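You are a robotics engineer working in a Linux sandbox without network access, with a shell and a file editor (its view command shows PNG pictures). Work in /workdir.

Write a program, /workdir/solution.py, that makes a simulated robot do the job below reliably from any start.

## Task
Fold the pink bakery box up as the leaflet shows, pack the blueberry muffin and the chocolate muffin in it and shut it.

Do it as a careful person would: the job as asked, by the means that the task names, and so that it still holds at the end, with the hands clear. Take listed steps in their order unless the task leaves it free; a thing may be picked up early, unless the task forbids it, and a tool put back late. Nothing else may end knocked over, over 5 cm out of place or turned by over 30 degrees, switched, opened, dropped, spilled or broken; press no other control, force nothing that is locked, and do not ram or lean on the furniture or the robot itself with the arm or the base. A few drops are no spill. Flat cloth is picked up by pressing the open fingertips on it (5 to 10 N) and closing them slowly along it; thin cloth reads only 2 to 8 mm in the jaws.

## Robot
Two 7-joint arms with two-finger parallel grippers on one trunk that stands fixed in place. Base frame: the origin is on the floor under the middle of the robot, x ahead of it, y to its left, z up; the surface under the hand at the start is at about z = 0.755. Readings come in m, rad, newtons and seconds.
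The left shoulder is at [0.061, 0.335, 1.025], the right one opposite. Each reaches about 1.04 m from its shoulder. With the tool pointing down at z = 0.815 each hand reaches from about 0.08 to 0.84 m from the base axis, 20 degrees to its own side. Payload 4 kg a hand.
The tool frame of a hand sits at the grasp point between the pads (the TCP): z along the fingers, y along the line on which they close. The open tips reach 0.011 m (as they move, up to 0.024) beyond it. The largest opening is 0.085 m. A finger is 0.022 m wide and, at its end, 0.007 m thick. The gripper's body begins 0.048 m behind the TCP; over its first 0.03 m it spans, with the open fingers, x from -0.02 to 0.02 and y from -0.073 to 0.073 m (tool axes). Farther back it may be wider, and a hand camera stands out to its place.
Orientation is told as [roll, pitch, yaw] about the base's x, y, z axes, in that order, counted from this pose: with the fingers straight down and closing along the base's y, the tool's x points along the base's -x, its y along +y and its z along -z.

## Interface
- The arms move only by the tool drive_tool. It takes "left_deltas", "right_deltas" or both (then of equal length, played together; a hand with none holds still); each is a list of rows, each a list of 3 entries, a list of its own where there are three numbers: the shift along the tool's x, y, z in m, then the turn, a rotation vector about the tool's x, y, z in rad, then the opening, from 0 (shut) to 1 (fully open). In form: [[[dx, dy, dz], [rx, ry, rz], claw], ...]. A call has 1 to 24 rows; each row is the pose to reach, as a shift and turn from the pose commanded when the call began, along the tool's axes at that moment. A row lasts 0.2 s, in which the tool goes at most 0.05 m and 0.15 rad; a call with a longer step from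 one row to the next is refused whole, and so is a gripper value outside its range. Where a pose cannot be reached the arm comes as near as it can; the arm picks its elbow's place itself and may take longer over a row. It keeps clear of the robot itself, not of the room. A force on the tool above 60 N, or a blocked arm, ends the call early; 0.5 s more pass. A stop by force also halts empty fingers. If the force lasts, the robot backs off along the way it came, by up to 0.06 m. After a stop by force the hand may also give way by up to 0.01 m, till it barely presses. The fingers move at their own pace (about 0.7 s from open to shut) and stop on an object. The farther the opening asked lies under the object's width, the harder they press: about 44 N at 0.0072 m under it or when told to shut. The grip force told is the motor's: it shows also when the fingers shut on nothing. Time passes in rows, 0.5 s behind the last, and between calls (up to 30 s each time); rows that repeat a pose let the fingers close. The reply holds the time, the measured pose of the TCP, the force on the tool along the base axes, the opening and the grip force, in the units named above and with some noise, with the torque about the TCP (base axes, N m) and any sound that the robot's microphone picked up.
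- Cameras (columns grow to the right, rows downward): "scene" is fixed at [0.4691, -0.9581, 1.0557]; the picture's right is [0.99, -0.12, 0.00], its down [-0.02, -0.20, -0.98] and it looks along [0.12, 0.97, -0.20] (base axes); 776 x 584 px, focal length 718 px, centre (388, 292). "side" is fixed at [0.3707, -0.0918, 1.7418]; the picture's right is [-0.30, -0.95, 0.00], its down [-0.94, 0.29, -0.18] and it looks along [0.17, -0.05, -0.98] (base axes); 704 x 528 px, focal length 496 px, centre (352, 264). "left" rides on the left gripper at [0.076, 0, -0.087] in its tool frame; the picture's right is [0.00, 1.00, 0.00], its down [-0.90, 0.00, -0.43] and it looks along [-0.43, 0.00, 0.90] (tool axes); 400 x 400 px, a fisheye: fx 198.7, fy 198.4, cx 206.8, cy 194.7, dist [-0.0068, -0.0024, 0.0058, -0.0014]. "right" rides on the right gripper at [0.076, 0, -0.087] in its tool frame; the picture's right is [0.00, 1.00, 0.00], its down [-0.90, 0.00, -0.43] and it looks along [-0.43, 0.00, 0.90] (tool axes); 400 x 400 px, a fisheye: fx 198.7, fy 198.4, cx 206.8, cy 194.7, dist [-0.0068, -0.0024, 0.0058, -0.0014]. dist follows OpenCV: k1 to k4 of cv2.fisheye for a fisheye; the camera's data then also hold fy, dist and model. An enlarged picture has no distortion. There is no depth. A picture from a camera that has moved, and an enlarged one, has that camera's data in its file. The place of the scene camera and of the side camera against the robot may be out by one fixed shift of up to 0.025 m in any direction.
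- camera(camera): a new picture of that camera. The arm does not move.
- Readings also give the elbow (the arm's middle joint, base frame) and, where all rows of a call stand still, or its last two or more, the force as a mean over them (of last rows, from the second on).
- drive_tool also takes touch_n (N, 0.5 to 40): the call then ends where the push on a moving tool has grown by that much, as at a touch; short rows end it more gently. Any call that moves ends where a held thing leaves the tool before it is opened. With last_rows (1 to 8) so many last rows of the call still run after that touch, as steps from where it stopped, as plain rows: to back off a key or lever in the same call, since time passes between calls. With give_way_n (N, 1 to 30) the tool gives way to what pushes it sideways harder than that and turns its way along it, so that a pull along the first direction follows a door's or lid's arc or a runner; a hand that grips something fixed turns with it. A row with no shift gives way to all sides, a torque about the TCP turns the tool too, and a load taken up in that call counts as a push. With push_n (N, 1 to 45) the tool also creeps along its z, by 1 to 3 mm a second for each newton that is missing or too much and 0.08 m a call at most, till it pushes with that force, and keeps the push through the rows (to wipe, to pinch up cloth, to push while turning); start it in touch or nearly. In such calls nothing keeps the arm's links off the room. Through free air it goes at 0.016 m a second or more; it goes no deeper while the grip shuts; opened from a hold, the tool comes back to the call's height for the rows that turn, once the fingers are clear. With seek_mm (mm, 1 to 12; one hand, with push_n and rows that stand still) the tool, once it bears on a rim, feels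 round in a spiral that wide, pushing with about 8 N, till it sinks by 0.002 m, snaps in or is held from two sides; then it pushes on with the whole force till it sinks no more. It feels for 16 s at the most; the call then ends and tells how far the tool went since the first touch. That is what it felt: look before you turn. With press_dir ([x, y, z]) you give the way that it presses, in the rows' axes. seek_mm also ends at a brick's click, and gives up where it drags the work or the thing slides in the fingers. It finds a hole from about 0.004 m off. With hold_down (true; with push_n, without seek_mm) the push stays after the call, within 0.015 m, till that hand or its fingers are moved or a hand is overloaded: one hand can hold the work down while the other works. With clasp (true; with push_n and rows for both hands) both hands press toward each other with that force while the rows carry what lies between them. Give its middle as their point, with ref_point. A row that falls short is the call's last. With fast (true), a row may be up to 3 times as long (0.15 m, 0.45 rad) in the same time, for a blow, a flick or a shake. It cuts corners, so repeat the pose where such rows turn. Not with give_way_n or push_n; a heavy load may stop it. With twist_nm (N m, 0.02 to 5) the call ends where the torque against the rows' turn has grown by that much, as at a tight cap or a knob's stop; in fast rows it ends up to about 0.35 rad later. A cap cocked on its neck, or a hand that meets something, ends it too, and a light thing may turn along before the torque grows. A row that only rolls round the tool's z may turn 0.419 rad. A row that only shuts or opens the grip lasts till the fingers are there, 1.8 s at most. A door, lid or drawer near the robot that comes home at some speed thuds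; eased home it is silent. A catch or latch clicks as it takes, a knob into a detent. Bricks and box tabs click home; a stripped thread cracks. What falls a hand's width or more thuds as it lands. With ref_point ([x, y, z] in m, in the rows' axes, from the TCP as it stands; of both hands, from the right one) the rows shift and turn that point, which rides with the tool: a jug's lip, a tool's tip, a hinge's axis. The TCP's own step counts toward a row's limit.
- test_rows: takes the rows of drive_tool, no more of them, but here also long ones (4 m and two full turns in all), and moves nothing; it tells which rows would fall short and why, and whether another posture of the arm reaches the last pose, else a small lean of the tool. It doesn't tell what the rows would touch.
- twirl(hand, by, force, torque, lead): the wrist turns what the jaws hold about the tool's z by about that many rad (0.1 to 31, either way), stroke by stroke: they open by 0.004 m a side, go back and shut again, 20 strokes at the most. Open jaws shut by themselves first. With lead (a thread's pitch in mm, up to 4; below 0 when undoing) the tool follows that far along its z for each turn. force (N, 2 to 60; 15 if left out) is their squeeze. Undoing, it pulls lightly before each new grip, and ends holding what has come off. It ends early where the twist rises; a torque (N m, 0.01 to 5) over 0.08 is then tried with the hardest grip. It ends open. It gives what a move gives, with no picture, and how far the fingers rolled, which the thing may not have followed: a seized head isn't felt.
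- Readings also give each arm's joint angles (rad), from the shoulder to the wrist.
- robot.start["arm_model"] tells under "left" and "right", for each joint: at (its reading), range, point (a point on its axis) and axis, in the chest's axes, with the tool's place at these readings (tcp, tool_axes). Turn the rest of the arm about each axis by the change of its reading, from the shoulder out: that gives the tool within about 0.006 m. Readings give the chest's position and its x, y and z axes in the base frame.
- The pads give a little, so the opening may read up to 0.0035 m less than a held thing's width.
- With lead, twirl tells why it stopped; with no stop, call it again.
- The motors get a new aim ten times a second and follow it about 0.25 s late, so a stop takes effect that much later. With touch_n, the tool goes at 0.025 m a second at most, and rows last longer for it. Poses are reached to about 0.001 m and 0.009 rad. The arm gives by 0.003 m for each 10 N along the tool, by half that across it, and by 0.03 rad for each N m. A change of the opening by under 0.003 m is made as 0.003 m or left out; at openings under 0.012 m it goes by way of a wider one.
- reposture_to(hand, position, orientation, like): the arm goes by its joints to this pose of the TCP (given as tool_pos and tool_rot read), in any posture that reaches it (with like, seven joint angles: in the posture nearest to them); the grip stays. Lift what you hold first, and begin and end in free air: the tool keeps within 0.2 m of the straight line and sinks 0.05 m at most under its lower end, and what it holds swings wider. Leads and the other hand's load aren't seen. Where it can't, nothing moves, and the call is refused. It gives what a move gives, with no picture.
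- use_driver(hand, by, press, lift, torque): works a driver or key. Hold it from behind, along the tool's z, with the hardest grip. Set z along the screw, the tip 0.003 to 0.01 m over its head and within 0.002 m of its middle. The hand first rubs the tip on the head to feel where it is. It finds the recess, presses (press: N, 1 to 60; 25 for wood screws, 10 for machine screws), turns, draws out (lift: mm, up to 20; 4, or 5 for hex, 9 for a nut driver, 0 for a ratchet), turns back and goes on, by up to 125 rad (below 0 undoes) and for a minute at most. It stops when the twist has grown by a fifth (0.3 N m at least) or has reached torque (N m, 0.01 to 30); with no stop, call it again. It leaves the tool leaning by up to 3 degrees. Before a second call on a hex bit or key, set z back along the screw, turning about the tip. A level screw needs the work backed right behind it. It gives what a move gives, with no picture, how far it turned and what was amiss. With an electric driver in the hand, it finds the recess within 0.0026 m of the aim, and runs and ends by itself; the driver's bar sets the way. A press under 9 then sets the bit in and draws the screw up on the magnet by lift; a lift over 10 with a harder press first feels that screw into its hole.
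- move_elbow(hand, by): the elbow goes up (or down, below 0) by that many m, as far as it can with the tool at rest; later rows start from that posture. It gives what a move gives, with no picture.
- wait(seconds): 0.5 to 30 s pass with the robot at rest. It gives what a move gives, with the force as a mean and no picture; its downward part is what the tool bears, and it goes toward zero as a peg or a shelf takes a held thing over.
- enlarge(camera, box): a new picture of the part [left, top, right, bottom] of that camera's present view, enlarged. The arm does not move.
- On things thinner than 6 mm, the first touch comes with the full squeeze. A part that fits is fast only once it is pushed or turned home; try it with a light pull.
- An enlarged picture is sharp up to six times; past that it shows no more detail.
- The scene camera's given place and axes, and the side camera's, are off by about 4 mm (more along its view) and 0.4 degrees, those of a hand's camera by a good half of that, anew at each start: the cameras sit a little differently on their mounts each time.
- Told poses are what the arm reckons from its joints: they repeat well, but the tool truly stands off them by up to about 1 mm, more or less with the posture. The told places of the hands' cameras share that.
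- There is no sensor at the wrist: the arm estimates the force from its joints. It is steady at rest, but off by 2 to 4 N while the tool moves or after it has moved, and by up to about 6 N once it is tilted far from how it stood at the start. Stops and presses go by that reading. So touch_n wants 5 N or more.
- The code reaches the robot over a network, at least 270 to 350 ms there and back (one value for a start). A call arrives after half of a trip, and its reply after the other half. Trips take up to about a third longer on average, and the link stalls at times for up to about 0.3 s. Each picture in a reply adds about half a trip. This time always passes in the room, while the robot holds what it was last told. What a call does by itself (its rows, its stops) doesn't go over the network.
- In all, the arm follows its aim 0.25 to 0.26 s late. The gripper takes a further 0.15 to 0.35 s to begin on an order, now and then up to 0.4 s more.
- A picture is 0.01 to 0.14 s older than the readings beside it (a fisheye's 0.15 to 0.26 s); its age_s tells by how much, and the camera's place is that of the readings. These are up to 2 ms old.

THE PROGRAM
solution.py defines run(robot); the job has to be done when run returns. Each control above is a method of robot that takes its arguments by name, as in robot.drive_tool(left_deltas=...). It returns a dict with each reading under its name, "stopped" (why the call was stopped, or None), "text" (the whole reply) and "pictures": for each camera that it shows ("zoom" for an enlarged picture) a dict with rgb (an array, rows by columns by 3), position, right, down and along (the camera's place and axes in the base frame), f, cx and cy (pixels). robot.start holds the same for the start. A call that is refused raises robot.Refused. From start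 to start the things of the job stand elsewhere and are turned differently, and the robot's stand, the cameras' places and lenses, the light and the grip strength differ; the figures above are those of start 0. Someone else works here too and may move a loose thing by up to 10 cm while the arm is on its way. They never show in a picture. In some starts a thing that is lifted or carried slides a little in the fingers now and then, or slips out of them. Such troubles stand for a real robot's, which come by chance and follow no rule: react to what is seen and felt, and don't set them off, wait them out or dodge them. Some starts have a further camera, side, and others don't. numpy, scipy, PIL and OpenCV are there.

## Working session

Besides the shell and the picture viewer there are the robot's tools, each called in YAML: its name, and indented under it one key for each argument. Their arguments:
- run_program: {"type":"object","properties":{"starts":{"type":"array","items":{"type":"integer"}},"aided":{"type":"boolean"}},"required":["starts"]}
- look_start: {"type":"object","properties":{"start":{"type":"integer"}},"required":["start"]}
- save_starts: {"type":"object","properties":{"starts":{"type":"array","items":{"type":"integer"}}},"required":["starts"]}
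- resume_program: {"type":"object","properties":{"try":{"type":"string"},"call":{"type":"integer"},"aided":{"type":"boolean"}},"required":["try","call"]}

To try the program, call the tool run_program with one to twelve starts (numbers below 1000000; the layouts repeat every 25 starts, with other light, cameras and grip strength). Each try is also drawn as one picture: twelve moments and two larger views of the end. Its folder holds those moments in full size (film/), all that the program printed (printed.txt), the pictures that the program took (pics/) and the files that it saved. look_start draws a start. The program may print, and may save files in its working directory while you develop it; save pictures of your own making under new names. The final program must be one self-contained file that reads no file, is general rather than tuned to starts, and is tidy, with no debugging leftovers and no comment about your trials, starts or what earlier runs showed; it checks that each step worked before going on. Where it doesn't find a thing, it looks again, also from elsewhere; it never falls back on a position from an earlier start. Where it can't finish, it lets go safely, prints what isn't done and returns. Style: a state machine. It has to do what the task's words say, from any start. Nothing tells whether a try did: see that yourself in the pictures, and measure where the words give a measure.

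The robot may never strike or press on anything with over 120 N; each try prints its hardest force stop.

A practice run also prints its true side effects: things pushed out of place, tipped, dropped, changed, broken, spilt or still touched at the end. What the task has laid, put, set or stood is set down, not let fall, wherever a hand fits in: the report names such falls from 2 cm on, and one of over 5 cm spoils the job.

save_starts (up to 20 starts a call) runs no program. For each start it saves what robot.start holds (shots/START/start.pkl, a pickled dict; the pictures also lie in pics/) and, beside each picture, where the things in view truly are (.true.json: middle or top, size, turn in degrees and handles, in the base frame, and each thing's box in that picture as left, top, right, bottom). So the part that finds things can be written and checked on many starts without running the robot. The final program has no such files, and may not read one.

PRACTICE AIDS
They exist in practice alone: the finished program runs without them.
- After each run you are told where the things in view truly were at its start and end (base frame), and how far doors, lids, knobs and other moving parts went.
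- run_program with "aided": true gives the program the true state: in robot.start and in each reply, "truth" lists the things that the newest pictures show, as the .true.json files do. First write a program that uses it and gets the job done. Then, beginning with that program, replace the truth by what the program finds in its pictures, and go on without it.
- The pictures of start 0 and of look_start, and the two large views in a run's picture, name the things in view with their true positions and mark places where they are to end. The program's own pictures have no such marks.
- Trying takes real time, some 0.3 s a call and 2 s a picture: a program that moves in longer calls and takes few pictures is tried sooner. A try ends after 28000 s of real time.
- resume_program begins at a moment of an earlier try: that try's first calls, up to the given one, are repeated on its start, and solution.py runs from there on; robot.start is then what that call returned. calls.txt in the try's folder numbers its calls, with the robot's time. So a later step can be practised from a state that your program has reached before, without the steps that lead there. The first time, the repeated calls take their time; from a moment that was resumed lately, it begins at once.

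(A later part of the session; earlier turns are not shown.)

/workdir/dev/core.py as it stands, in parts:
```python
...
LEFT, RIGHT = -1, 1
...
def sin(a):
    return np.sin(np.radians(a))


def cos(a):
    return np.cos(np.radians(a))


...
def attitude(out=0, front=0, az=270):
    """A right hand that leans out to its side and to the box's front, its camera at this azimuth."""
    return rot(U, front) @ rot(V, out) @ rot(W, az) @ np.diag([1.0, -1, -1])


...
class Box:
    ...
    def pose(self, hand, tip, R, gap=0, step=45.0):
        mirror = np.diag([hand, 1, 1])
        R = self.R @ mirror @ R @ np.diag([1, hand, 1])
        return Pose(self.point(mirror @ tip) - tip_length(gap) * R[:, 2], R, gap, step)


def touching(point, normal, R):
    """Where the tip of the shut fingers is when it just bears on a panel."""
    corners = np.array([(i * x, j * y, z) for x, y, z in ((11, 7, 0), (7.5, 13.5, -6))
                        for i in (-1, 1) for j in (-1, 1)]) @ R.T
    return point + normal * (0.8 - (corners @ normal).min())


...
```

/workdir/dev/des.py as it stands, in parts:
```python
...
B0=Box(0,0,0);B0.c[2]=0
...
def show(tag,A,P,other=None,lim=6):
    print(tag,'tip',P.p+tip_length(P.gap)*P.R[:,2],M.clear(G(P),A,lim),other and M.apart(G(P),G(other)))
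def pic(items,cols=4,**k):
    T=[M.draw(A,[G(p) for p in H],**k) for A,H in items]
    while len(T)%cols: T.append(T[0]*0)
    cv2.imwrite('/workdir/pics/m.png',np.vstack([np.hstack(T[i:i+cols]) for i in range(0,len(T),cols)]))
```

View /workdir/pics/m.png

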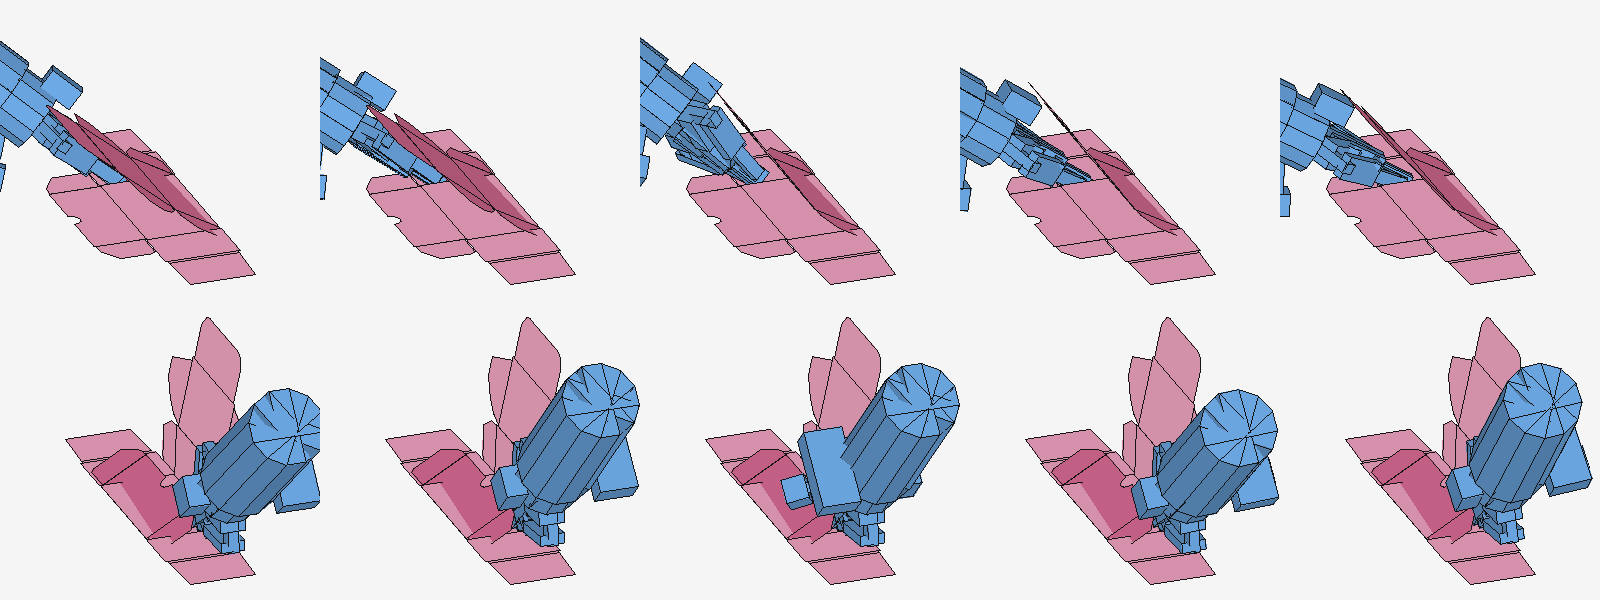

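```bash
cd /workdir; ls; ls dev runs; cat dev/core.py; cat dev/harness.py
```

```text
__pycache__
ck_drag.pkl
ck_ear.pkl
ck_end.pkl
ck_front.pkl
ck_pinch.pkl
ck_release.pkl
ck_roll.pkl
ck_scoop.pkl
dev
edge.py
geo.py
mk.sh
mont.py
pics
rect0.py
runs
shots
show_true.py
solution.py
start0
summ.py
t.py
top.py
top2.py
dev:
core.py
des.py
dry.py
e1.py
e2.py
e3.py
e4.py
e5.py
harness.py
lib0.py
lib1.py
model.py

runs:
003_start1
004_start1
005_start22
006_start22
007_start22
008_start22
009_start22
010_start15
011_start15
012_start15
013_start15
014_start1
015_start1
016_start1
017_start1
018_start22
019_start22
020_start22
021_start22
022_start22
023_start22
import numpy as np
import cv2
from collections import namedtuple
from scipy.spatial.transform import Rotation

TABLE = 755.0
LEFT, RIGHT = -1, 1
NAME = {LEFT: 'left', RIGHT: 'right'}
FULL = 85.3
U, V, W = np.eye(3)
Pose = namedtuple('Pose', 'p R gap step', defaults=[45.0])


def sin(a):
    return np.sin(np.radians(a))


def cos(a):
    return np.cos(np.radians(a))


def rot(axis, degrees):
    return Rotation.from_rotvec(np.radians(degrees) * np.asarray(axis, float)).as_matrix()


def turn(A, B):
    return Rotation.from_matrix(A.T @ B).as_rotvec()


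def tip_length(gap):
    return np.sqrt(57.5 ** 2 - (gap / 2 - 5.7) ** 2) - 33.6


def attitude(out=0, front=0, az=270):
    """A right hand that leans out to its side and to the box's front, its camera at this azimuth."""
    return rot(U, front) @ rot(V, out) @ rot(W, az) @ np.diag([1.0, -1, -1])


def split(R, hand):
    axis = np.cross(-W, R[:, 2])
    size = np.linalg.norm(axis)
    tilt = axis * np.degrees(np.arctan2(size, -R[2, 2])) / max(size, 1e-9)
    x = rot(-tilt, 1) @ R[:, 0]
    low = 180 - 35 * hand
    return np.r_[tilt, (np.degrees(np.arctan2(x[1], x[0])) + low) % 360 - low]


def blend(A, B, share, hand):
    a, b = split(A, hand), split(B, hand)
    mix = a + share * (b - a)
    return rot(mix[:3], 1) @ attitude(az=mix[3])


class Box:
    def __init__(self, x, y, yaw):
        self.x, self.y, self.yaw = x, y, yaw
        self.c, self.R = np.array([x, y, TABLE]), rot(W, yaw)

    def point(self, uvw):
        return self.c + np.asarray(uvw, float) @ self.R.T

    def pose(self, hand, tip, R, gap=0, step=45.0):
        mirror = np.diag([hand, 1, 1])
        R = self.R @ mirror @ R @ np.diag([1, hand, 1])
        return Pose(self.point(mirror @ tip) - tip_length(gap) * R[:, 2], R, gap, step)


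def touching(point, normal, R):
    """Where the tip of the shut fingers is when it just bears on a panel."""
    corners = np.array([(i * x, j * y, z) for x, y, z in ((11, 7, 0), (7.5, 13.5, -6))
                        for i in (-1, 1) for j in (-1, 1)]) @ R.T
    return point + normal * (0.8 - (corners @ normal).min())


class Arms:
    def __init__(self, robot):
        self.robot, self.reply = robot, robot.start
        self.aim = {hand: self.measured(hand) for hand in NAME}

    def read(self, hand, what):
        return np.array(self.reply[NAME[hand] + '_' + what])

    def measured(self, hand):
        R = Rotation.from_euler('xyz', self.read(hand, 'tool_rot')).as_matrix() @ attitude(az=180)
        return Pose(1000 * self.read(hand, 'tool_pos'), R, min(FULL, 1000 * float(self.read(hand, 'width'))))

    def call(self, name, **arguments):
        reply = getattr(self.robot, name)(**arguments)
        self.reply = {**self.reply, **reply}
        return reply

    def rows(self, ways):
        rows = {hand: [] for hand in ways}
        here = {hand: self.aim[hand] for hand in ways}
        for i in range(max(map(len, ways.values()))):
            goal = {hand: way[min(i, len(way) - 1)] for hand, way in ways.items()}
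            count = 1
            for hand, b in goal.items():
                a = here[hand]
                turns = [blend(a.R, b.R, f, hand) for f in np.linspace(0, 1, 9)]
                angle = 8 * max(np.linalg.norm(turn(P, Q)) for P, Q in zip(turns, turns[1:]))
                count = max(count, np.linalg.norm(b.p - a.p) / b.step, angle / 0.14, abs(b.gap - a.gap) / 25)
            count = int(np.ceil(count))
            for hand, b in goal.items():
                a = here[hand]
                rows[hand] += [Pose(a.p + f * (b.p - a.p), blend(a.R, b.R, f, hand), a.gap + f * (b.gap - a.gap))
                               for f in np.arange(1, count + 1) / count]
            here = goal
        return rows

    def go(self, ways, **options):
        rows = self.rows({hand: way if isinstance(way, list) else [way] for hand, way in ways.items()})
        for i in range(0, max(map(len, rows.values())), 24):
            deltas = {}
            for hand, way in rows.items():
                a = self.aim[hand]
                deltas[NAME[hand] + '_deltas'] = [
                    [(a.R.T @ (b.p - a.p) / 1000).tolist(), turn(a.R, b.R).tolist(), float(np.clip(b.gap / FULL, 0, 1))]
                    for b in way[i:i + 24]]
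            stopped = self.call('drive_tool', **deltas, **options)['stopped']
            for hand, way in rows.items():
                last = way[i:i + 24][-1]
                self.aim[hand] = self.measured(hand)._replace(gap=last.gap) if stopped else last
            if stopped and 'left the tool' in stopped:
                return self.go({hand: way[i:] for hand, way in rows.items()}, **options)
            if stopped:
                return stopped


def rolling(outer, inner, lean, depth, front=8):
    """Tip, attitude and gap of a hand with one finger on the inner wall and one behind the outer wall."""
    def along(a):
        return np.array([cos(a), 0, sin(a)])
    R = attitude(lean, front)
    spread = -R[:, 1]
    foot = np.array([75.8, -4, 0.8])
    point = foot + 61.9 * along(outer) + 4.9 * along(outer + inner / 2) + depth * along(outer + inner)
    normal = along(outer + inner - 90)
    corners = np.array([(0, 0, 0), (0, 7, 0), (0, 13.5, -6)]) @ R.T
    first = point + normal * (0.8 - (corners @ normal).min())
    behind = along(outer - 90)
    gap = min(70, (0.8 + (foot - first) @ behind) / max(spread @ behind, 0.01))
    return first + spread * gap / 2, R, gap


import pickle, os, sys, json
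np.set_printoptions(precision=1, suppress=True, linewidth=200)
class Spy:
    def __init__(s, robot):
        s.r = robot; s.start = robot.start; s.n = 0; s.T = {}; s.Refused = robot.Refused; s.note(robot.start); s.last = robot.start
    def note(s, r):
        for t in r.get('truth') or []: s.T[t['name'].replace('pink bakery box ', '')] = t
    def __getattr__(s, name):
        def f(**k):
            r = getattr(s.r, name)(**k); s.n += 1; s.note(r); s.last = r
            if r.get('stopped'): print('STOP', s.n, r['stopped'])
            ex = [l for l in r['text'].split('\n') if l and not l.startswith(('left_', 'right_', 'chest', 'time_s')) and 'joints allow' not in l]
            if ex and name not in ('camera', 'enlarge'): print('  TXT', s.n, ex)
            if 'out of reach' in r['text'] and name == 'drive_tool': raise RuntimeError('reach')
            return r
        return f
class Job:
    def __init__(s, robot):
        s.spy = Spy(robot); s.arms = Arms(s.spy); s.go = s.arms.go; s.cams = robot.start.get('pictures'); s.box = None
    def truth(s, tag='', cams=('side',), update=False):
        s.spy.T = {}
        for c in cams: s.arms.call('camera', camera=c)
        ab = lambda n: ''.join(w[0] for w in n.split())
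        t = s.spy.T.get('pink bakery box')
        s.A = {ab(n): t['now'] for n, t in s.spy.T.items() if 'now' in t}
        rel = t and s.box and (s.box.R.T @ (np.array(t['centre']) * 1000 - s.box.c))
        print(f'[{s.spy.n}]', tag, ' '.join(f"{n}={a:.0f}" for n, a in sorted(s.A.items()) if abs(a) > .6), '|', rel, t and (t['yaw'], t['tilt']),
              'F', s.arms.read(LEFT, 'contact_force'), s.arms.read(RIGHT, 'contact_force'))
        if update and t: s.box = Box(t['centre'][0] * 1000, t['centre'][1] * 1000, t['yaw'])
    def zoom(s, cam, uvw, size=300):
        c = s.cams[cam]; d = s.box.point(uvw) / 1000 - c['position']; z = d @ np.array(c['along'])
        x = c['cx'] + c['f'] * (d @ np.array(c['right'])) / z; y = c['cy'] + c['f'] * (d @ np.array(c['down'])) / z
        w = size / 2000 * c['f'] / z; H, Wd = c['rgb'].shape[:2]
        s.arms.call('enlarge', camera=cam, box=[int(max(0, x - w)), int(max(0, y - w * .75)), int(min(Wd, x + w)), int(min(H, y + w * .75))])
    def wait(s, t): s.arms.call('wait', seconds=t)
def stages(robot, todo, resume=None):
    j = Job(robot)
    if resume:
        d = pickle.load(open('/workdir/runs/%s/ck_%s.pkl' % resume, 'rb'))
        j.arms.aim = {h: Pose(*p) for h, p in d['aim'].items()}; j.box = d['box'] and Box(*d['box']); j.spy.n = d['n']; j.cams = d['cams']
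    for f in todo:
        pickle.dump(dict(aim={h: tuple(p) for h, p in j.arms.aim.items()}, box=j.box and (j.box.x, j.box.y, j.box.yaw), n=j.spy.n, cams=j.cams), open('ck_%s.pkl' % f.__name__, 'wb'))
        print('==', f.__name__, 'call', j.spy.n, 't', j.arms.reply['time_s'])
        f(j)
    pickle.dump(dict(aim={h: tuple(p) for h, p in j.arms.aim.items()}, box=j.box and (j.box.x, j.box.y, j.box.yaw), n=j.spy.n, cams=j.cams), open('ck_end.pkl', 'wb'))
    print('== end call', j.spy.n, 't', j.arms.reply['time_s'])
```

```bash
cd /workdir; cat dev/e4.py; cat dev/des.py; cat dev/model.py; cat dev/dry.py; cat mk.sh
```

```text
EDGE=333
def drag(j):
    j.truth('start',update=True);B=j.box
    T=Box(EDGE+80,B.y-20,-90)
    R=attitude(0,0,180)
    def at(B,c,z,step): return {h:B.pose(h,(123.7+c,-h*(51.5+c),z),R,0,step) for h in NAME}
    def way(L): return {h:[d[h] for d in L] for h in NAME}
    j.go(way([at(B,9,70,45),at(B,9,8,30),at(B,9,-1.5,5),at(B,2,-1.5,5)]))
    j.truth('press')
    j.go(way([at(Box(*(np.array([B.x,B.y,B.yaw])*(1-f)+f*np.array([T.x,T.y,T.yaw]))),2,-1.5,15) for f in np.linspace(0,1,4)[1:]]+[at(T,0,-1.5,5)]))
    print([j.arms.measured(h).p-j.arms.aim[h].p for h in NAME]);j.truth('there')
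    j.go(way([at(T,5,3,5),at(T,5,70,45)]))
    j.box=T;j.truth('drag',update=True)
    assert abs(j.box.x-T.x)<10
def front(j):
    B=j.box;R=attitude(25,0,180);Q=attitude(15,25,90)
    j.go({RIGHT:[B.pose(RIGHT,(35,67,20),R,50),B.pose(RIGHT,(35,67,-2),R,50,6)],LEFT:[B.pose(LEFT,(45,-140,60),Q)]})
    def on(a):
        if a<105: p=np.array([45,-43.5-61.5*cos(a),61.5*sin(a)])-11*Q[:,0]+14*Q[:,2];p[0]=45
        else: p=touching(np.array([45,-43.5-47*cos(a),47*sin(a)+.8]),np.array([0,-sin(a),-cos(a)]),Q)
        return B.pose(LEFT,p,Q,0,14)
    j.go({LEFT:[B.pose(LEFT,(45,-135,-18),Q)]+[on(a) for a in range(-5,106,10)]})
    j.truth('105');assert j.A.get('fw',99)>60;j.wait(4)
    j.go({LEFT:[on(a) for a in (85,65)]+[B.pose(LEFT,(45,-110,70),Q)]})
    j.go({RIGHT:B.pose(RIGHT,(110,20,110),attitude(25,0,230),0)})
    j.truth('rest',update=True)
def pinch(j):
    B=j.box;R=attitude(40,0,180)
    j.go({LEFT:[B.pose(LEFT,(70,-52,90),R,70),B.pose(LEFT,(35,-52,34),R,70,20)]})
    j.go({LEFT:[B.pose(LEFT,(35,-43.5,34),R,g,20) for g in (50,30,15,0,0)]})
    j.go({LEFT:[B.pose(LEFT,(35,-43.5,w),R,0,3) for w in (42,42,42)]});j.truth('up')
    j.go({LEFT:[B.pose(LEFT,(35,-43.5,w),R,0,3) for w in (36,36)]})
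    j.truth('pinch',update=True)
def ear(j):
    B=j.box;R=attitude(20,8,270)
    def on(a): return B.pose(RIGHT,touching(np.array([73.5+28*cos(a),-43.5+28*sin(a),35]),np.array([sin(a),-cos(a),0]),R),R,0,12)
    j.go({RIGHT:[B.pose(RIGHT,(115,-70,100),R),B.pose(RIGHT,(102,-68,35),R)]+[on(a) for a in range(0,151,15)]})
    j.truth('150');j.wait(5);j.truth('150')
    j.go({RIGHT:[on(a) for a in (130,110,90,70)]+[B.pose(RIGHT,(130,-20,80),R)]})
    j.truth('rest')
def tilted(B,P,axis,pivot,a):
    Q=B.R@rot(axis,a)@B.R.T;c=B.point(pivot)
    return Pose(c+Q@(P.p-c),Q@P.R,P.gap,10)
def scoop(j):
    B=j.box;H=j.arms.aim[LEFT];R=attitude(45,0,180)
    j.go({LEFT:tilted(B,H._replace(p=H.p+8*W),V,(-75.8,0,0),-12),RIGHT:[B.pose(RIGHT,(230,-8,60),R),B.pose(RIGHT,(225,-8,16),R)]})
    j.truth('tilt');j.zoom('scene',(100,0,30))
    j.go({RIGHT:B.pose(RIGHT,(178,-8,16),R,0,20)})
    j.go({LEFT:H._replace(step=10)});j.truth('down')
    def on(a): return B.pose(RIGHT,touching(np.array([75.8+50*cos(a),-8,50*sin(a)]),np.array([sin(a),0,-cos(a)]),R),R,0,12)
    j.go({RIGHT:[on(45)]});j.truth('45');assert j.A.get('row',99)>20
    j.go({RIGHT:[on(a) for a in (60,75,91)]});j.truth('91');j.wait(5)
    j.go({RIGHT:[on(a) for a in (70,50)]+[B.pose(RIGHT,(190,-4,70),attitude(45,4,225),50)]});j.truth('rest')
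def roll(j):
    B=j.box
    for al,be,le,s in ((50,0,45,35),(62,30,45,38),(72,50,45,40),(82,70,42,42),(90,90,36,42),(90,110,30,42),(90,130,22,42),(90,150,14,42),(90,170,5,42),(90,180,0,42)):
        p,R,g=rolling(al,be,le,s)
        if be<90: p=p-R[:,1]*(57-g)/2;g=57
        j.go({RIGHT:B.pose(RIGHT,p,R,g,15)});j.truth((al,be))
    j.go({RIGHT:[B.pose(RIGHT,p,R,0,15)]*3});j.truth('shut')
    j.go({RIGHT:[B.pose(RIGHT,p,R,25,15)]*3+[B.pose(RIGHT,(90,-10,100),R,25)]});j.truth('open')
def release(j):
    B=j.box;H=j.arms.aim[LEFT]
    j.go({LEFT:[H._replace(gap=60)]*4+[B.pose(LEFT,(70,-45,100),attitude(40,0,180),60)]});j.truth('free');j.zoom('scene',(0,0,30));j.zoom('side',(0,0,30))
def run(robot): stages(robot,[pinch,ear,scoop,roll,release],('022_start22','pinch'))
import sys;sys.path.insert(0,'/workdir/dev')
from core import *
import model as M
np.set_printoptions(precision=1,suppress=True,linewidth=200)
B0=Box(0,0,0);B0.c[2]=0
def G(P): return M.place(M.gripper(P.gap),P.p,P.R)
def show(tag,A,P,other=None,lim=6):
    print(tag,'tip',P.p+tip_length(P.gap)*P.R[:,2],M.clear(G(P),A,lim),other and M.apart(G(P),G(other)))
def pic(items,cols=4,**k):
    T=[M.draw(A,[G(p) for p in H],**k) for A,H in items]
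    while len(T)%cols: T.append(T[0]*0)
    cv2.imwrite('/workdir/pics/m.png',np.vstack([np.hstack(T[i:i+cols]) for i in range(0,len(T),cols)]))
"""Offline geometry: blank, gripper, arm."""
import numpy as np, pickle, cv2
from scipy.spatial.transform import Rotation as Rot
def rv(v): return Rot.from_rotvec(v).as_matrix()
def mir(P): return [(-u,v) for u,v in P][::-1]
def arcpts(c,r,a0,a1,n): return [(c[0]+r*np.cos(a),c[1]+r*np.sin(a)) for a in np.radians(np.linspace(a0,a1,n))]
EAR=[(73.5,45.7),(108.5,45.7),(112.7,50),(112.7,88),(88,103.2),(73.5,104.2)]
WING=[(67.6,107.5),(76,108.7),(85,111.7),(94,116.7),(103,123.7),(112,132.7),(121.5,143.5),(121.5,166.5),(67.6,185.5)]
tk=[(63.5,190)]+arcpts((43.5,226),20,0,90,6)
PANELS={ # name: parent, pivot, axis, outline
'base':(None,None,None,[(-75.8,-43.5),(75.8,-43.5),(75.8,43.5),(-75.8,43.5)]),
'fw':('base',(0,-43.5),(-1,0),[(-73.5,-43.5),(-73.5,-105)]+arcpts((0,-105),10.5,180,0,7)+[(73.5,-105),(73.5,-43.5)]),
'bw':('base',(0,43.5),(1,0),[(-73.5,43.5),(73.5,43.5),(73.5,105.4),(-73.5,105.4)]),
'l':('bw',(0,105.4),(1,0),[(-67.6,105.4),(67.6,105.4),(67.6,190),(-67.6,190)]),
'tf':('l',(0,190),(1,0),tk+mir(tk))}
for s,k in((1,'r'),(-1,'l')):
    m=(lambda P:P) if s>0 else mir
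    PANELS[k+'fe']=('fw',(73.5*s,0),(0,-s),m([(u,-v) for u,v in EAR]))
    PANELS[k+'be']=('bw',(73.5*s,0),(0,-s),m(EAR))
    PANELS[k+'lw']=('l',(67.6*s,0),(0,-s),m(WING))
    PANELS[k+'ow']=('base',(75.8*s,0),(0,-s),m([(75.8,-44.5),(137.7,-44.5),(137.7,44.5),(75.8,44.5)]))
    PANELS[k+'wt']=(k+'ow',(137.7*s,0),(0,-s),m([(137.7,-41.5),(142.6,-41.3),(142.6,41.3),(137.7,41.5)]))
    PANELS[k+'iw']=(k+'wt',(142.6*s,0),(0,-s),m([(142.6,-41.3),(203.2,-38.4),(203.2,38.4),(142.6,41.3)]))
def fold(A):
    T={}
    for n,(par,pv,ax,_) in PANELS.items():
        if par is None: T[n]=(np.eye(3),np.array([0,0,0.8]));continue
        R=rv(np.radians(A.get(n,0))*np.array([*ax,0.]));p=np.array([*pv,0.]);Q,t=T[par]
        T[n]=(Q@R,Q@(p-R@p)+t)
    return T
def pt(A,n,u,v,w=0): Q,t=fold(A)[n];return Q@np.array([u,v,w])+t
_S={}
def samples(n,step=2.5):
    if n not in _S:
        P=np.array(PANELS[n][3],'f4');lo,hi=P.min(0),P.max(0)
        G=[(u,v) for u in np.arange(lo[0],hi[0],step) for v in np.arange(lo[1],hi[1],step) if cv2.pointPolygonTest(P,(float(u),float(v)),False)>0]
        for a,b in zip(P,np.roll(P,-1,0)):
            G+=[a+(b-a)*f for f in np.linspace(0,1,int(np.linalg.norm(b-a)/1.5)+2)]
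        _S[n]=np.c_[np.array(G),np.zeros(len(G))]
    return _S[n]
def tipz(w): return 10.4+np.sqrt(57.5**2-(w/2-5.7)**2)-44
def bar(a,b,hx,th):
    a=np.array([0,*a],float);b=np.array([0,*b],float);d=b-a;L=np.linalg.norm(d);d/=L
    return ((a+b)/2,np.column_stack([[1,0,0],np.cross(d,[1,0,0]),d]),np.array([hx,th,L/2+th*.8]))
def bx(x,y,z): return (np.array([sum(x),sum(y),sum(z)])/2,np.eye(3),np.abs([x[1]-x[0],y[1]-y[0],z[1]-z[0]])/2)
def gripper(width):
    w=width/2;t=tipz(width);G={}
    a=np.arctan2(37,44)-np.arctan2(w-5.7,t-10.4+44)
    dr=(30.6+31.7*np.cos(a-0.117),-84+31.7*np.sin(a-0.117))
    for s,k in((1,'+'),(-1,'-')):
        G['pad'+k]=bx((-11,11),(s*w,s*(w+7)),(t-37.5,t))
        G['fol'+k]=bx((-7.5,7.5),(s*(w+5),s*(w+13.5)),(t-45,t-6))
        G['hull'+k]=bar((s*(w+9.5),t-11),(s*(w+26),t-45),7.5,4)
        G['fol2'+k]=bar((s*(w+7.5),t-44.5),(s*(w+26),t-50),13.5,6.5)
        G['spr'+k]=bar((s*13.2,-78),(s*(w+7.5),t-44.5),18,6)
        G['cpl'+k]=bar((s*dr[0],dr[1]),(s*(w+26),t-50),14,6)
        G['drv'+k]=bar((s*30.6,-84),(s*dr[0],dr[1]),6,8)
        G['palm'+k]=bar((s*30,-80),(s*9,-57),15,11)
    G['palm']=bx((-15,15),(-20,20),(-96,-48))
    for i,an in enumerate((0,30,60)):
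        Q=rv([0,0,np.radians(an)])
        G['body%d'%i]=(np.array([0,0,-119]),Q,np.array([37,10,24.]));G['bodyb%d'%i]=(np.array([0,0,-119]),Q,np.array([10,37,24.]))
        G['wr%d'%i]=(np.array([0,0,-245]),Q,np.array([43,12,103.]));G['wrb%d'%i]=(np.array([0,0,-245]),Q,np.array([12,43,103.]))
    G['vision']=bx((35,80),(-45,45),(-166,-138))
    G['cam']=(np.array([82,0,-99.]),rv([0,-0.445,0]),np.array([13,14,13.]))
    G['stalk']=(np.array([55,0,-111.]),rv([0,-0.445,0]),np.array([20,6,5.]))
    G['box']=bx((-56,-31),(-18,18),(-118,-77))
    return G
def place(G,p,R): return {n:(p+R@c,R@Q,h) for n,(c,Q,h) in G.items()}
def sdf(B,P):
    c,Q,h=B;d=np.abs((P-c)@Q)-h
    return np.linalg.norm(np.maximum(d,0),axis=1)+np.minimum(d.max(1),0)
CORN=np.array([[i,j,k] for i in(-1,1) for j in(-1,1) for k in(-1,1)],float)
EDGES=[(a,b) for a in range(8) for b in range(a) if np.abs(CORN[a]-CORN[b]).sum()==2]
def corners(B): c,Q,h=B;return c+(CORN*h)@Q.T
def edgepts(B,step=5):
    C=corners(B);return np.vstack([C[a]+(C[b]-C[a])*np.linspace(0,1,int(np.linalg.norm(C[a]-C[b])/step)+2)[:,None] for a,b in EDGES])
def hand(tip,R,width=0,off=(0,0,0)):
    return place(gripper(width),np.array(tip,float)-R@(np.array([0,0,tipz(width)])+off),R)
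def clear(G,A,lim=6):
    T=fold(A);out={}
    for n in PANELS:
        P=samples(n)@T[n][0].T+T[n][1]
        d,g=min((sdf(B,P).min()-0.8,g) for g,B in G.items())
        if d<lim: out[n]=(round(float(d),1),g)
    d,g=min((corners(B)[:,2].min(),g) for g,B in G.items())
    if d<lim: out['table']=(round(float(d),1),g)
    return out
def apart(G,H):
    PG=np.vstack([edgepts(B) for B in G.values()]);PH=np.vstack([edgepts(B) for B in H.values()])
    a=min((sdf(B,PH).min(),g) for g,B in G.items());b=min((sdf(B,PG).min(),g) for g,B in H.items())
    return round(float(min(a[0],b[0])),1),a[1],b[1]
def draw(A,hands=(),az=-60,el=25,size=(420,380),scale=1.1,centre=(0,10,70),extra=()):
    a,e=np.radians([az,el]);f=np.array([np.cos(a)*np.cos(e),np.sin(a)*np.cos(e),np.sin(e)])
    r=np.array([-np.sin(a),np.cos(a),0]);u=np.cross(f,r);W,H=size
    im=np.full((H,W,3),245,'u1');zb=np.full((H,W),-1e9);Y,X=np.mgrid[:H,:W]
    def poly(P,col):
        P=P-centre;q=np.c_[W/2+scale*P@r,H/2-scale*P@u];d=P@f
        M=np.zeros((H,W),'u1');cv2.fillPoly(M,[np.round(q*16).astype('i4')],1,shift=4);cv2.polylines(M,[np.round(q*16).astype('i4')],True,2,shift=4)
        co=np.linalg.lstsq(np.c_[q,np.ones(len(q))],d,rcond=1e-3)[0];m=M>0
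        D=np.clip(co[0]*X[m]+co[1]*Y[m]+co[2],d.min(),d.max())+(M[m]==2)*.6;k=D>zb[m]
        yy,xx=Y[m][k],X[m][k];zb[yy,xx]=D[k];im[yy,xx]=np.where((M[yy,xx]==2)[:,None],20,col)
    T=fold(A)
    for n in PANELS:
        P=np.c_[np.array(PANELS[n][3]),np.zeros(len(PANELS[n][3]))]@T[n][0].T+T[n][1]
        nz=T[n][0][:,2]@f;poly(P,np.array([200,170,250] if nz>0 else [150,110,220])*(0.75+.25*abs(nz)))
    for G,col in zip(list(hands)+list(extra),([230,170,110],[110,200,130],[90,160,210],[90,160,210])):
        for B in G.values():
            C=corners(B)
            for ax in range(3):
                for s in(-1,1):
                    nz=s*B[1][:,ax]@f
                    if nz>0: i=np.where(CORN[:,ax]==s)[0][[0,1,3,2]];poly(C[i],np.array(col)*(.6+.4*nz))
    return im
AM=pickle.load(open('/workdir/shots/0/start.pkl','rb'))['arm_model']
def fk(h,q):
    m=AM[h];R=np.eye(3);t=np.zeros(3);ax=[];pp=[]
    for i in range(7):
        a=np.array(m['axis'][i]);p=np.array(m['point'][i]);ax.append(R@a);pp.append(R@p+t)
        Q=rv(a/np.linalg.norm(a)*(q[i]-m['at'][i]));t=t+R@(p-Q@p);R=R@Q
    up=np.array([0,0,1.0248])
    return R@m['tcp']+t+up,R@np.array(m['tool_axes']).T,np.array(ax),np.array(pp)+up
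def ik(h,p,R,q,n=60):
    q=np.array(q,float);lim=np.array(AM[h]['range'])
    for i in range(n):
        t,Q,ax,pp=fk(h,q);e=np.r_[p-t,0.3*Rot.from_matrix(R@Q.T).as_rotvec()]
        if np.linalg.norm(e)<2e-4: break
        J=np.vstack([np.cross(ax,t-pp).T,0.3*ax.T]);dq=J.T@np.linalg.solve(J@J.T+1e-4*np.eye(6),e)
        q=np.clip(q+dq*min(1,0.3/np.abs(dq).max()),lim[:,0],lim[:,1])
    return q,np.linalg.norm(e)
import sys,json,glob,pickle;sys.path.insert(0,'/workdir/dev')
import numpy as np, model as M
from scipy.spatial.transform import Rotation as Rot
R0=np.diag([-1.,1,-1])
def truth(s):
    T={}
    for f in sorted(glob.glob(f'/workdir/shots/{s}/pics/*.true.json')):
        for t in json.load(open(f))['things']: T[t['name']]=t
    return list(T.values())
class Dry:
    class Refused(Exception): pass
    def __init__(s,n):
        s.start=pickle.load(open(f'/workdir/shots/{n}/start.pkl','rb'));s.start['truth']=truth(n)
        s.q={h:np.array(s.start[h+'_joint angles']) for h in('left','right')}
        s.P={h:(np.array(s.start[h+'_tool_pos']),Rot.from_euler('xyz',s.start[h+'_tool_rot']).as_matrix()@R0) for h in s.q}
        s.w={h:1. for h in s.q};s.t=0;s.n=0
    def reply(s):
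        r=dict(s.start);r['text']='';r['time_s']=round(s.t,1)
        for h in s.q:
            r[h+'_tool_pos']=s.P[h][0].tolist();r[h+'_tool_rot']=Rot.from_matrix(s.P[h][1]@R0).as_euler('xyz').tolist();r[h+'_width']=s.w[h]*.085;r[h+'_joint angles']=s.q[h].tolist()
        return r
    def drive_tool(s,left_deltas=None,right_deltas=None,**k):
        D={h:d for h,d in(('left',left_deltas),('right',right_deltas)) if d};P0=dict(s.P);s.n+=1;bad={};gap=(99,)
        N=len(next(iter(D.values())))
        for i in range(N):
            for h,d in D.items():
                p,R=P0[h];a,b,c=d[i];s.P[h]=(p+R@a,R@M.rv(b));s.w[h]=c
                s.q[h],e=M.ik(h,*s.P[h],s.q[h])
                if e>1e-3: bad[h]=(i,round(e,3),np.round(s.q[h],2))
            if i%3==0 or i==N-1:
                if np.linalg.norm(s.P['left'][0]-s.P['right'][0])<0.3:
                    gap=min(gap,M.apart(*[M.place(M.gripper(s.w[h]*85),s.P[h][0]*1000,s.P[h][1]) for h in s.q]))
        if bad: print('DRY call',s.n,'reach',bad)
        if gap[0]<28: print('DRY call',s.n,'gap',gap)
        s.t+=0.2*N+0.8
        return s.reply()
    def __getattr__(s,n): return lambda **k:s.reply()
if __name__=='__main__':
    import runpy,io,contextlib
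    for n in sys.argv[1:]:
        f=io.StringIO();d=Dry(int(n))
        with contextlib.redirect_stdout(f): runpy.run_path('/workdir/solution.py')['run'](d)
        print('start',n,'calls',d.n,'t',round(d.t));print('\n'.join(l for l in f.getvalue().split('\n') if l.startswith('DRY')))
#!/bin/bash
cd /workdir; cat "$@" > solution.py; python3 -m py_compile solution.py
```

View /workdir/start0/pics/000_scene.png

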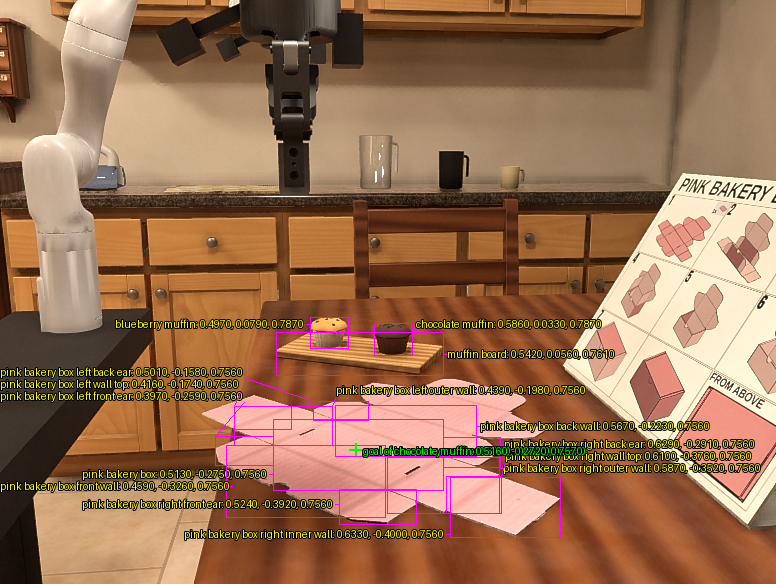

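```bash
cd /workdir; cat > t.py <<'E'
import sys;sys.path.insert(0,'dev')
from des import *
def back(a,r,u): return np.array([u,43.5+r*cos(a),.8+r*sin(a)])
def nb(a): return np.array([0,sin(a),-cos(a)])
H=B0.pose(LEFT,(50,-25,1.6+6),attitude(25,50,270))
items=[]
for a,l,R,r,u in [(90,20,attitude(45,0,90),50,40),(90,10,attitude(45,-10,90),50,40),(80,15,attitude(45,-15,90),50,40),(110,10,attitude(45,0,90),50,40),(130,5,attitude(45,0,90),50,40),(150,-5,attitude(35,0,90),50,40)]:
    P=B0.pose(RIGHT,touching(back(a,r,u),nb(a),R),R)
    A=dict(bw=a,l=l,fw=10)
    show((a,l),A,P,H);show(' H',A,H);items.append((A,[P,H]))
pic(items,3,az=20,el=20)
E
python3 t.py; grep -n "==" runs/022_start22/printed.txt
```

```text
(90, 20) tip [40.  55.3 50.8] {'bw': (-0.0, 'pad+'), 'l': (-0.4, 'spr-'), 'rbe': (0.8, 'cpl+'), 'rlw': (-3.3, 'box')} (108.6, 'pad-', 'pad-')
 H tip [-50.  -25.    7.6] {'base': (-2.6, 'pad+'), 'fw': (5.3, 'pad+'), 'table': (-2.7, 'pad+')} None
(90, 10) tip [40.  56.  50.8] {'bw': (0.2, 'pad+'), 'l': (2.5, 'spr+'), 'rbe': (2.7, 'cpl+'), 'rlw': (-5.1, 'box')} (110.2, 'pad-', 'pad-')
 H tip [-50.  -25.    7.6] {'base': (-2.6, 'pad+'), 'fw': (5.3, 'pad+'), 'table': (-2.7, 'pad+')} None
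(80, 15) tip [40.  64.2 47.9] {'bw': (0.1, 'pad+'), 'l': (1.0, 'spr-'), 'rbe': (1.7, 'cpl+'), 'rlw': (-4.2, 'box')} (115.1, 'pad-', 'pad-')
 H tip [-50.  -25.    7.6] {'base': (-2.6, 'pad+'), 'fw': (5.3, 'pad+'), 'table': (-2.7, 'pad+')} None
(110, 10) tip [40.  38.5 52.2] {'bw': (0.3, 'pad+'), 'l': (4.3, 'pad+'), 'rbe': (5.3, 'cpl+'), 'rlw': (-0.0, 'box')} (100.0, 'pad-', 'pad-')
 H tip [-50.  -25.    7.6] {'base': (-2.6, 'pad+'), 'fw': (5.3, 'pad+'), 'table': (-2.7, 'pad+')} None
(130, 5) tip [40.  20.9 47.1] {'bw': (0.7, 'pad+'), 'l': (5.4, 'pad-')} (90.3, 'pad-', 'fol-')
 H tip [-50.  -25.    7.6] {'base': (-2.6, 'pad+'), 'fw': (5.3, 'pad+'), 'table': (-2.7, 'pad+')} None
(150, -5) tip [40.   5.1 34.3] {'bw': (0.3, 'pad+'), 'l': (3.4, 'pad+')} (80.0, 'pad-', 'fol-')
 H tip [-50.  -25.    7.6] {'base': (-2.6, 'pad+'), 'fw': (5.3, 'pad+'), 'l': (2.7, 'spr-'), 'tf': (2.6, 'palm-'), 'llw': (2.4, 'spr-'), 'table': (-2.7, 'pad+')} None
1:== drag call 0 t 0.0
7:== front call 7 t 10.4
10:== pinch call 14 t 32.8
12:== ear call 17 t 40.1
16:== scoop call 23 t 54.4
```

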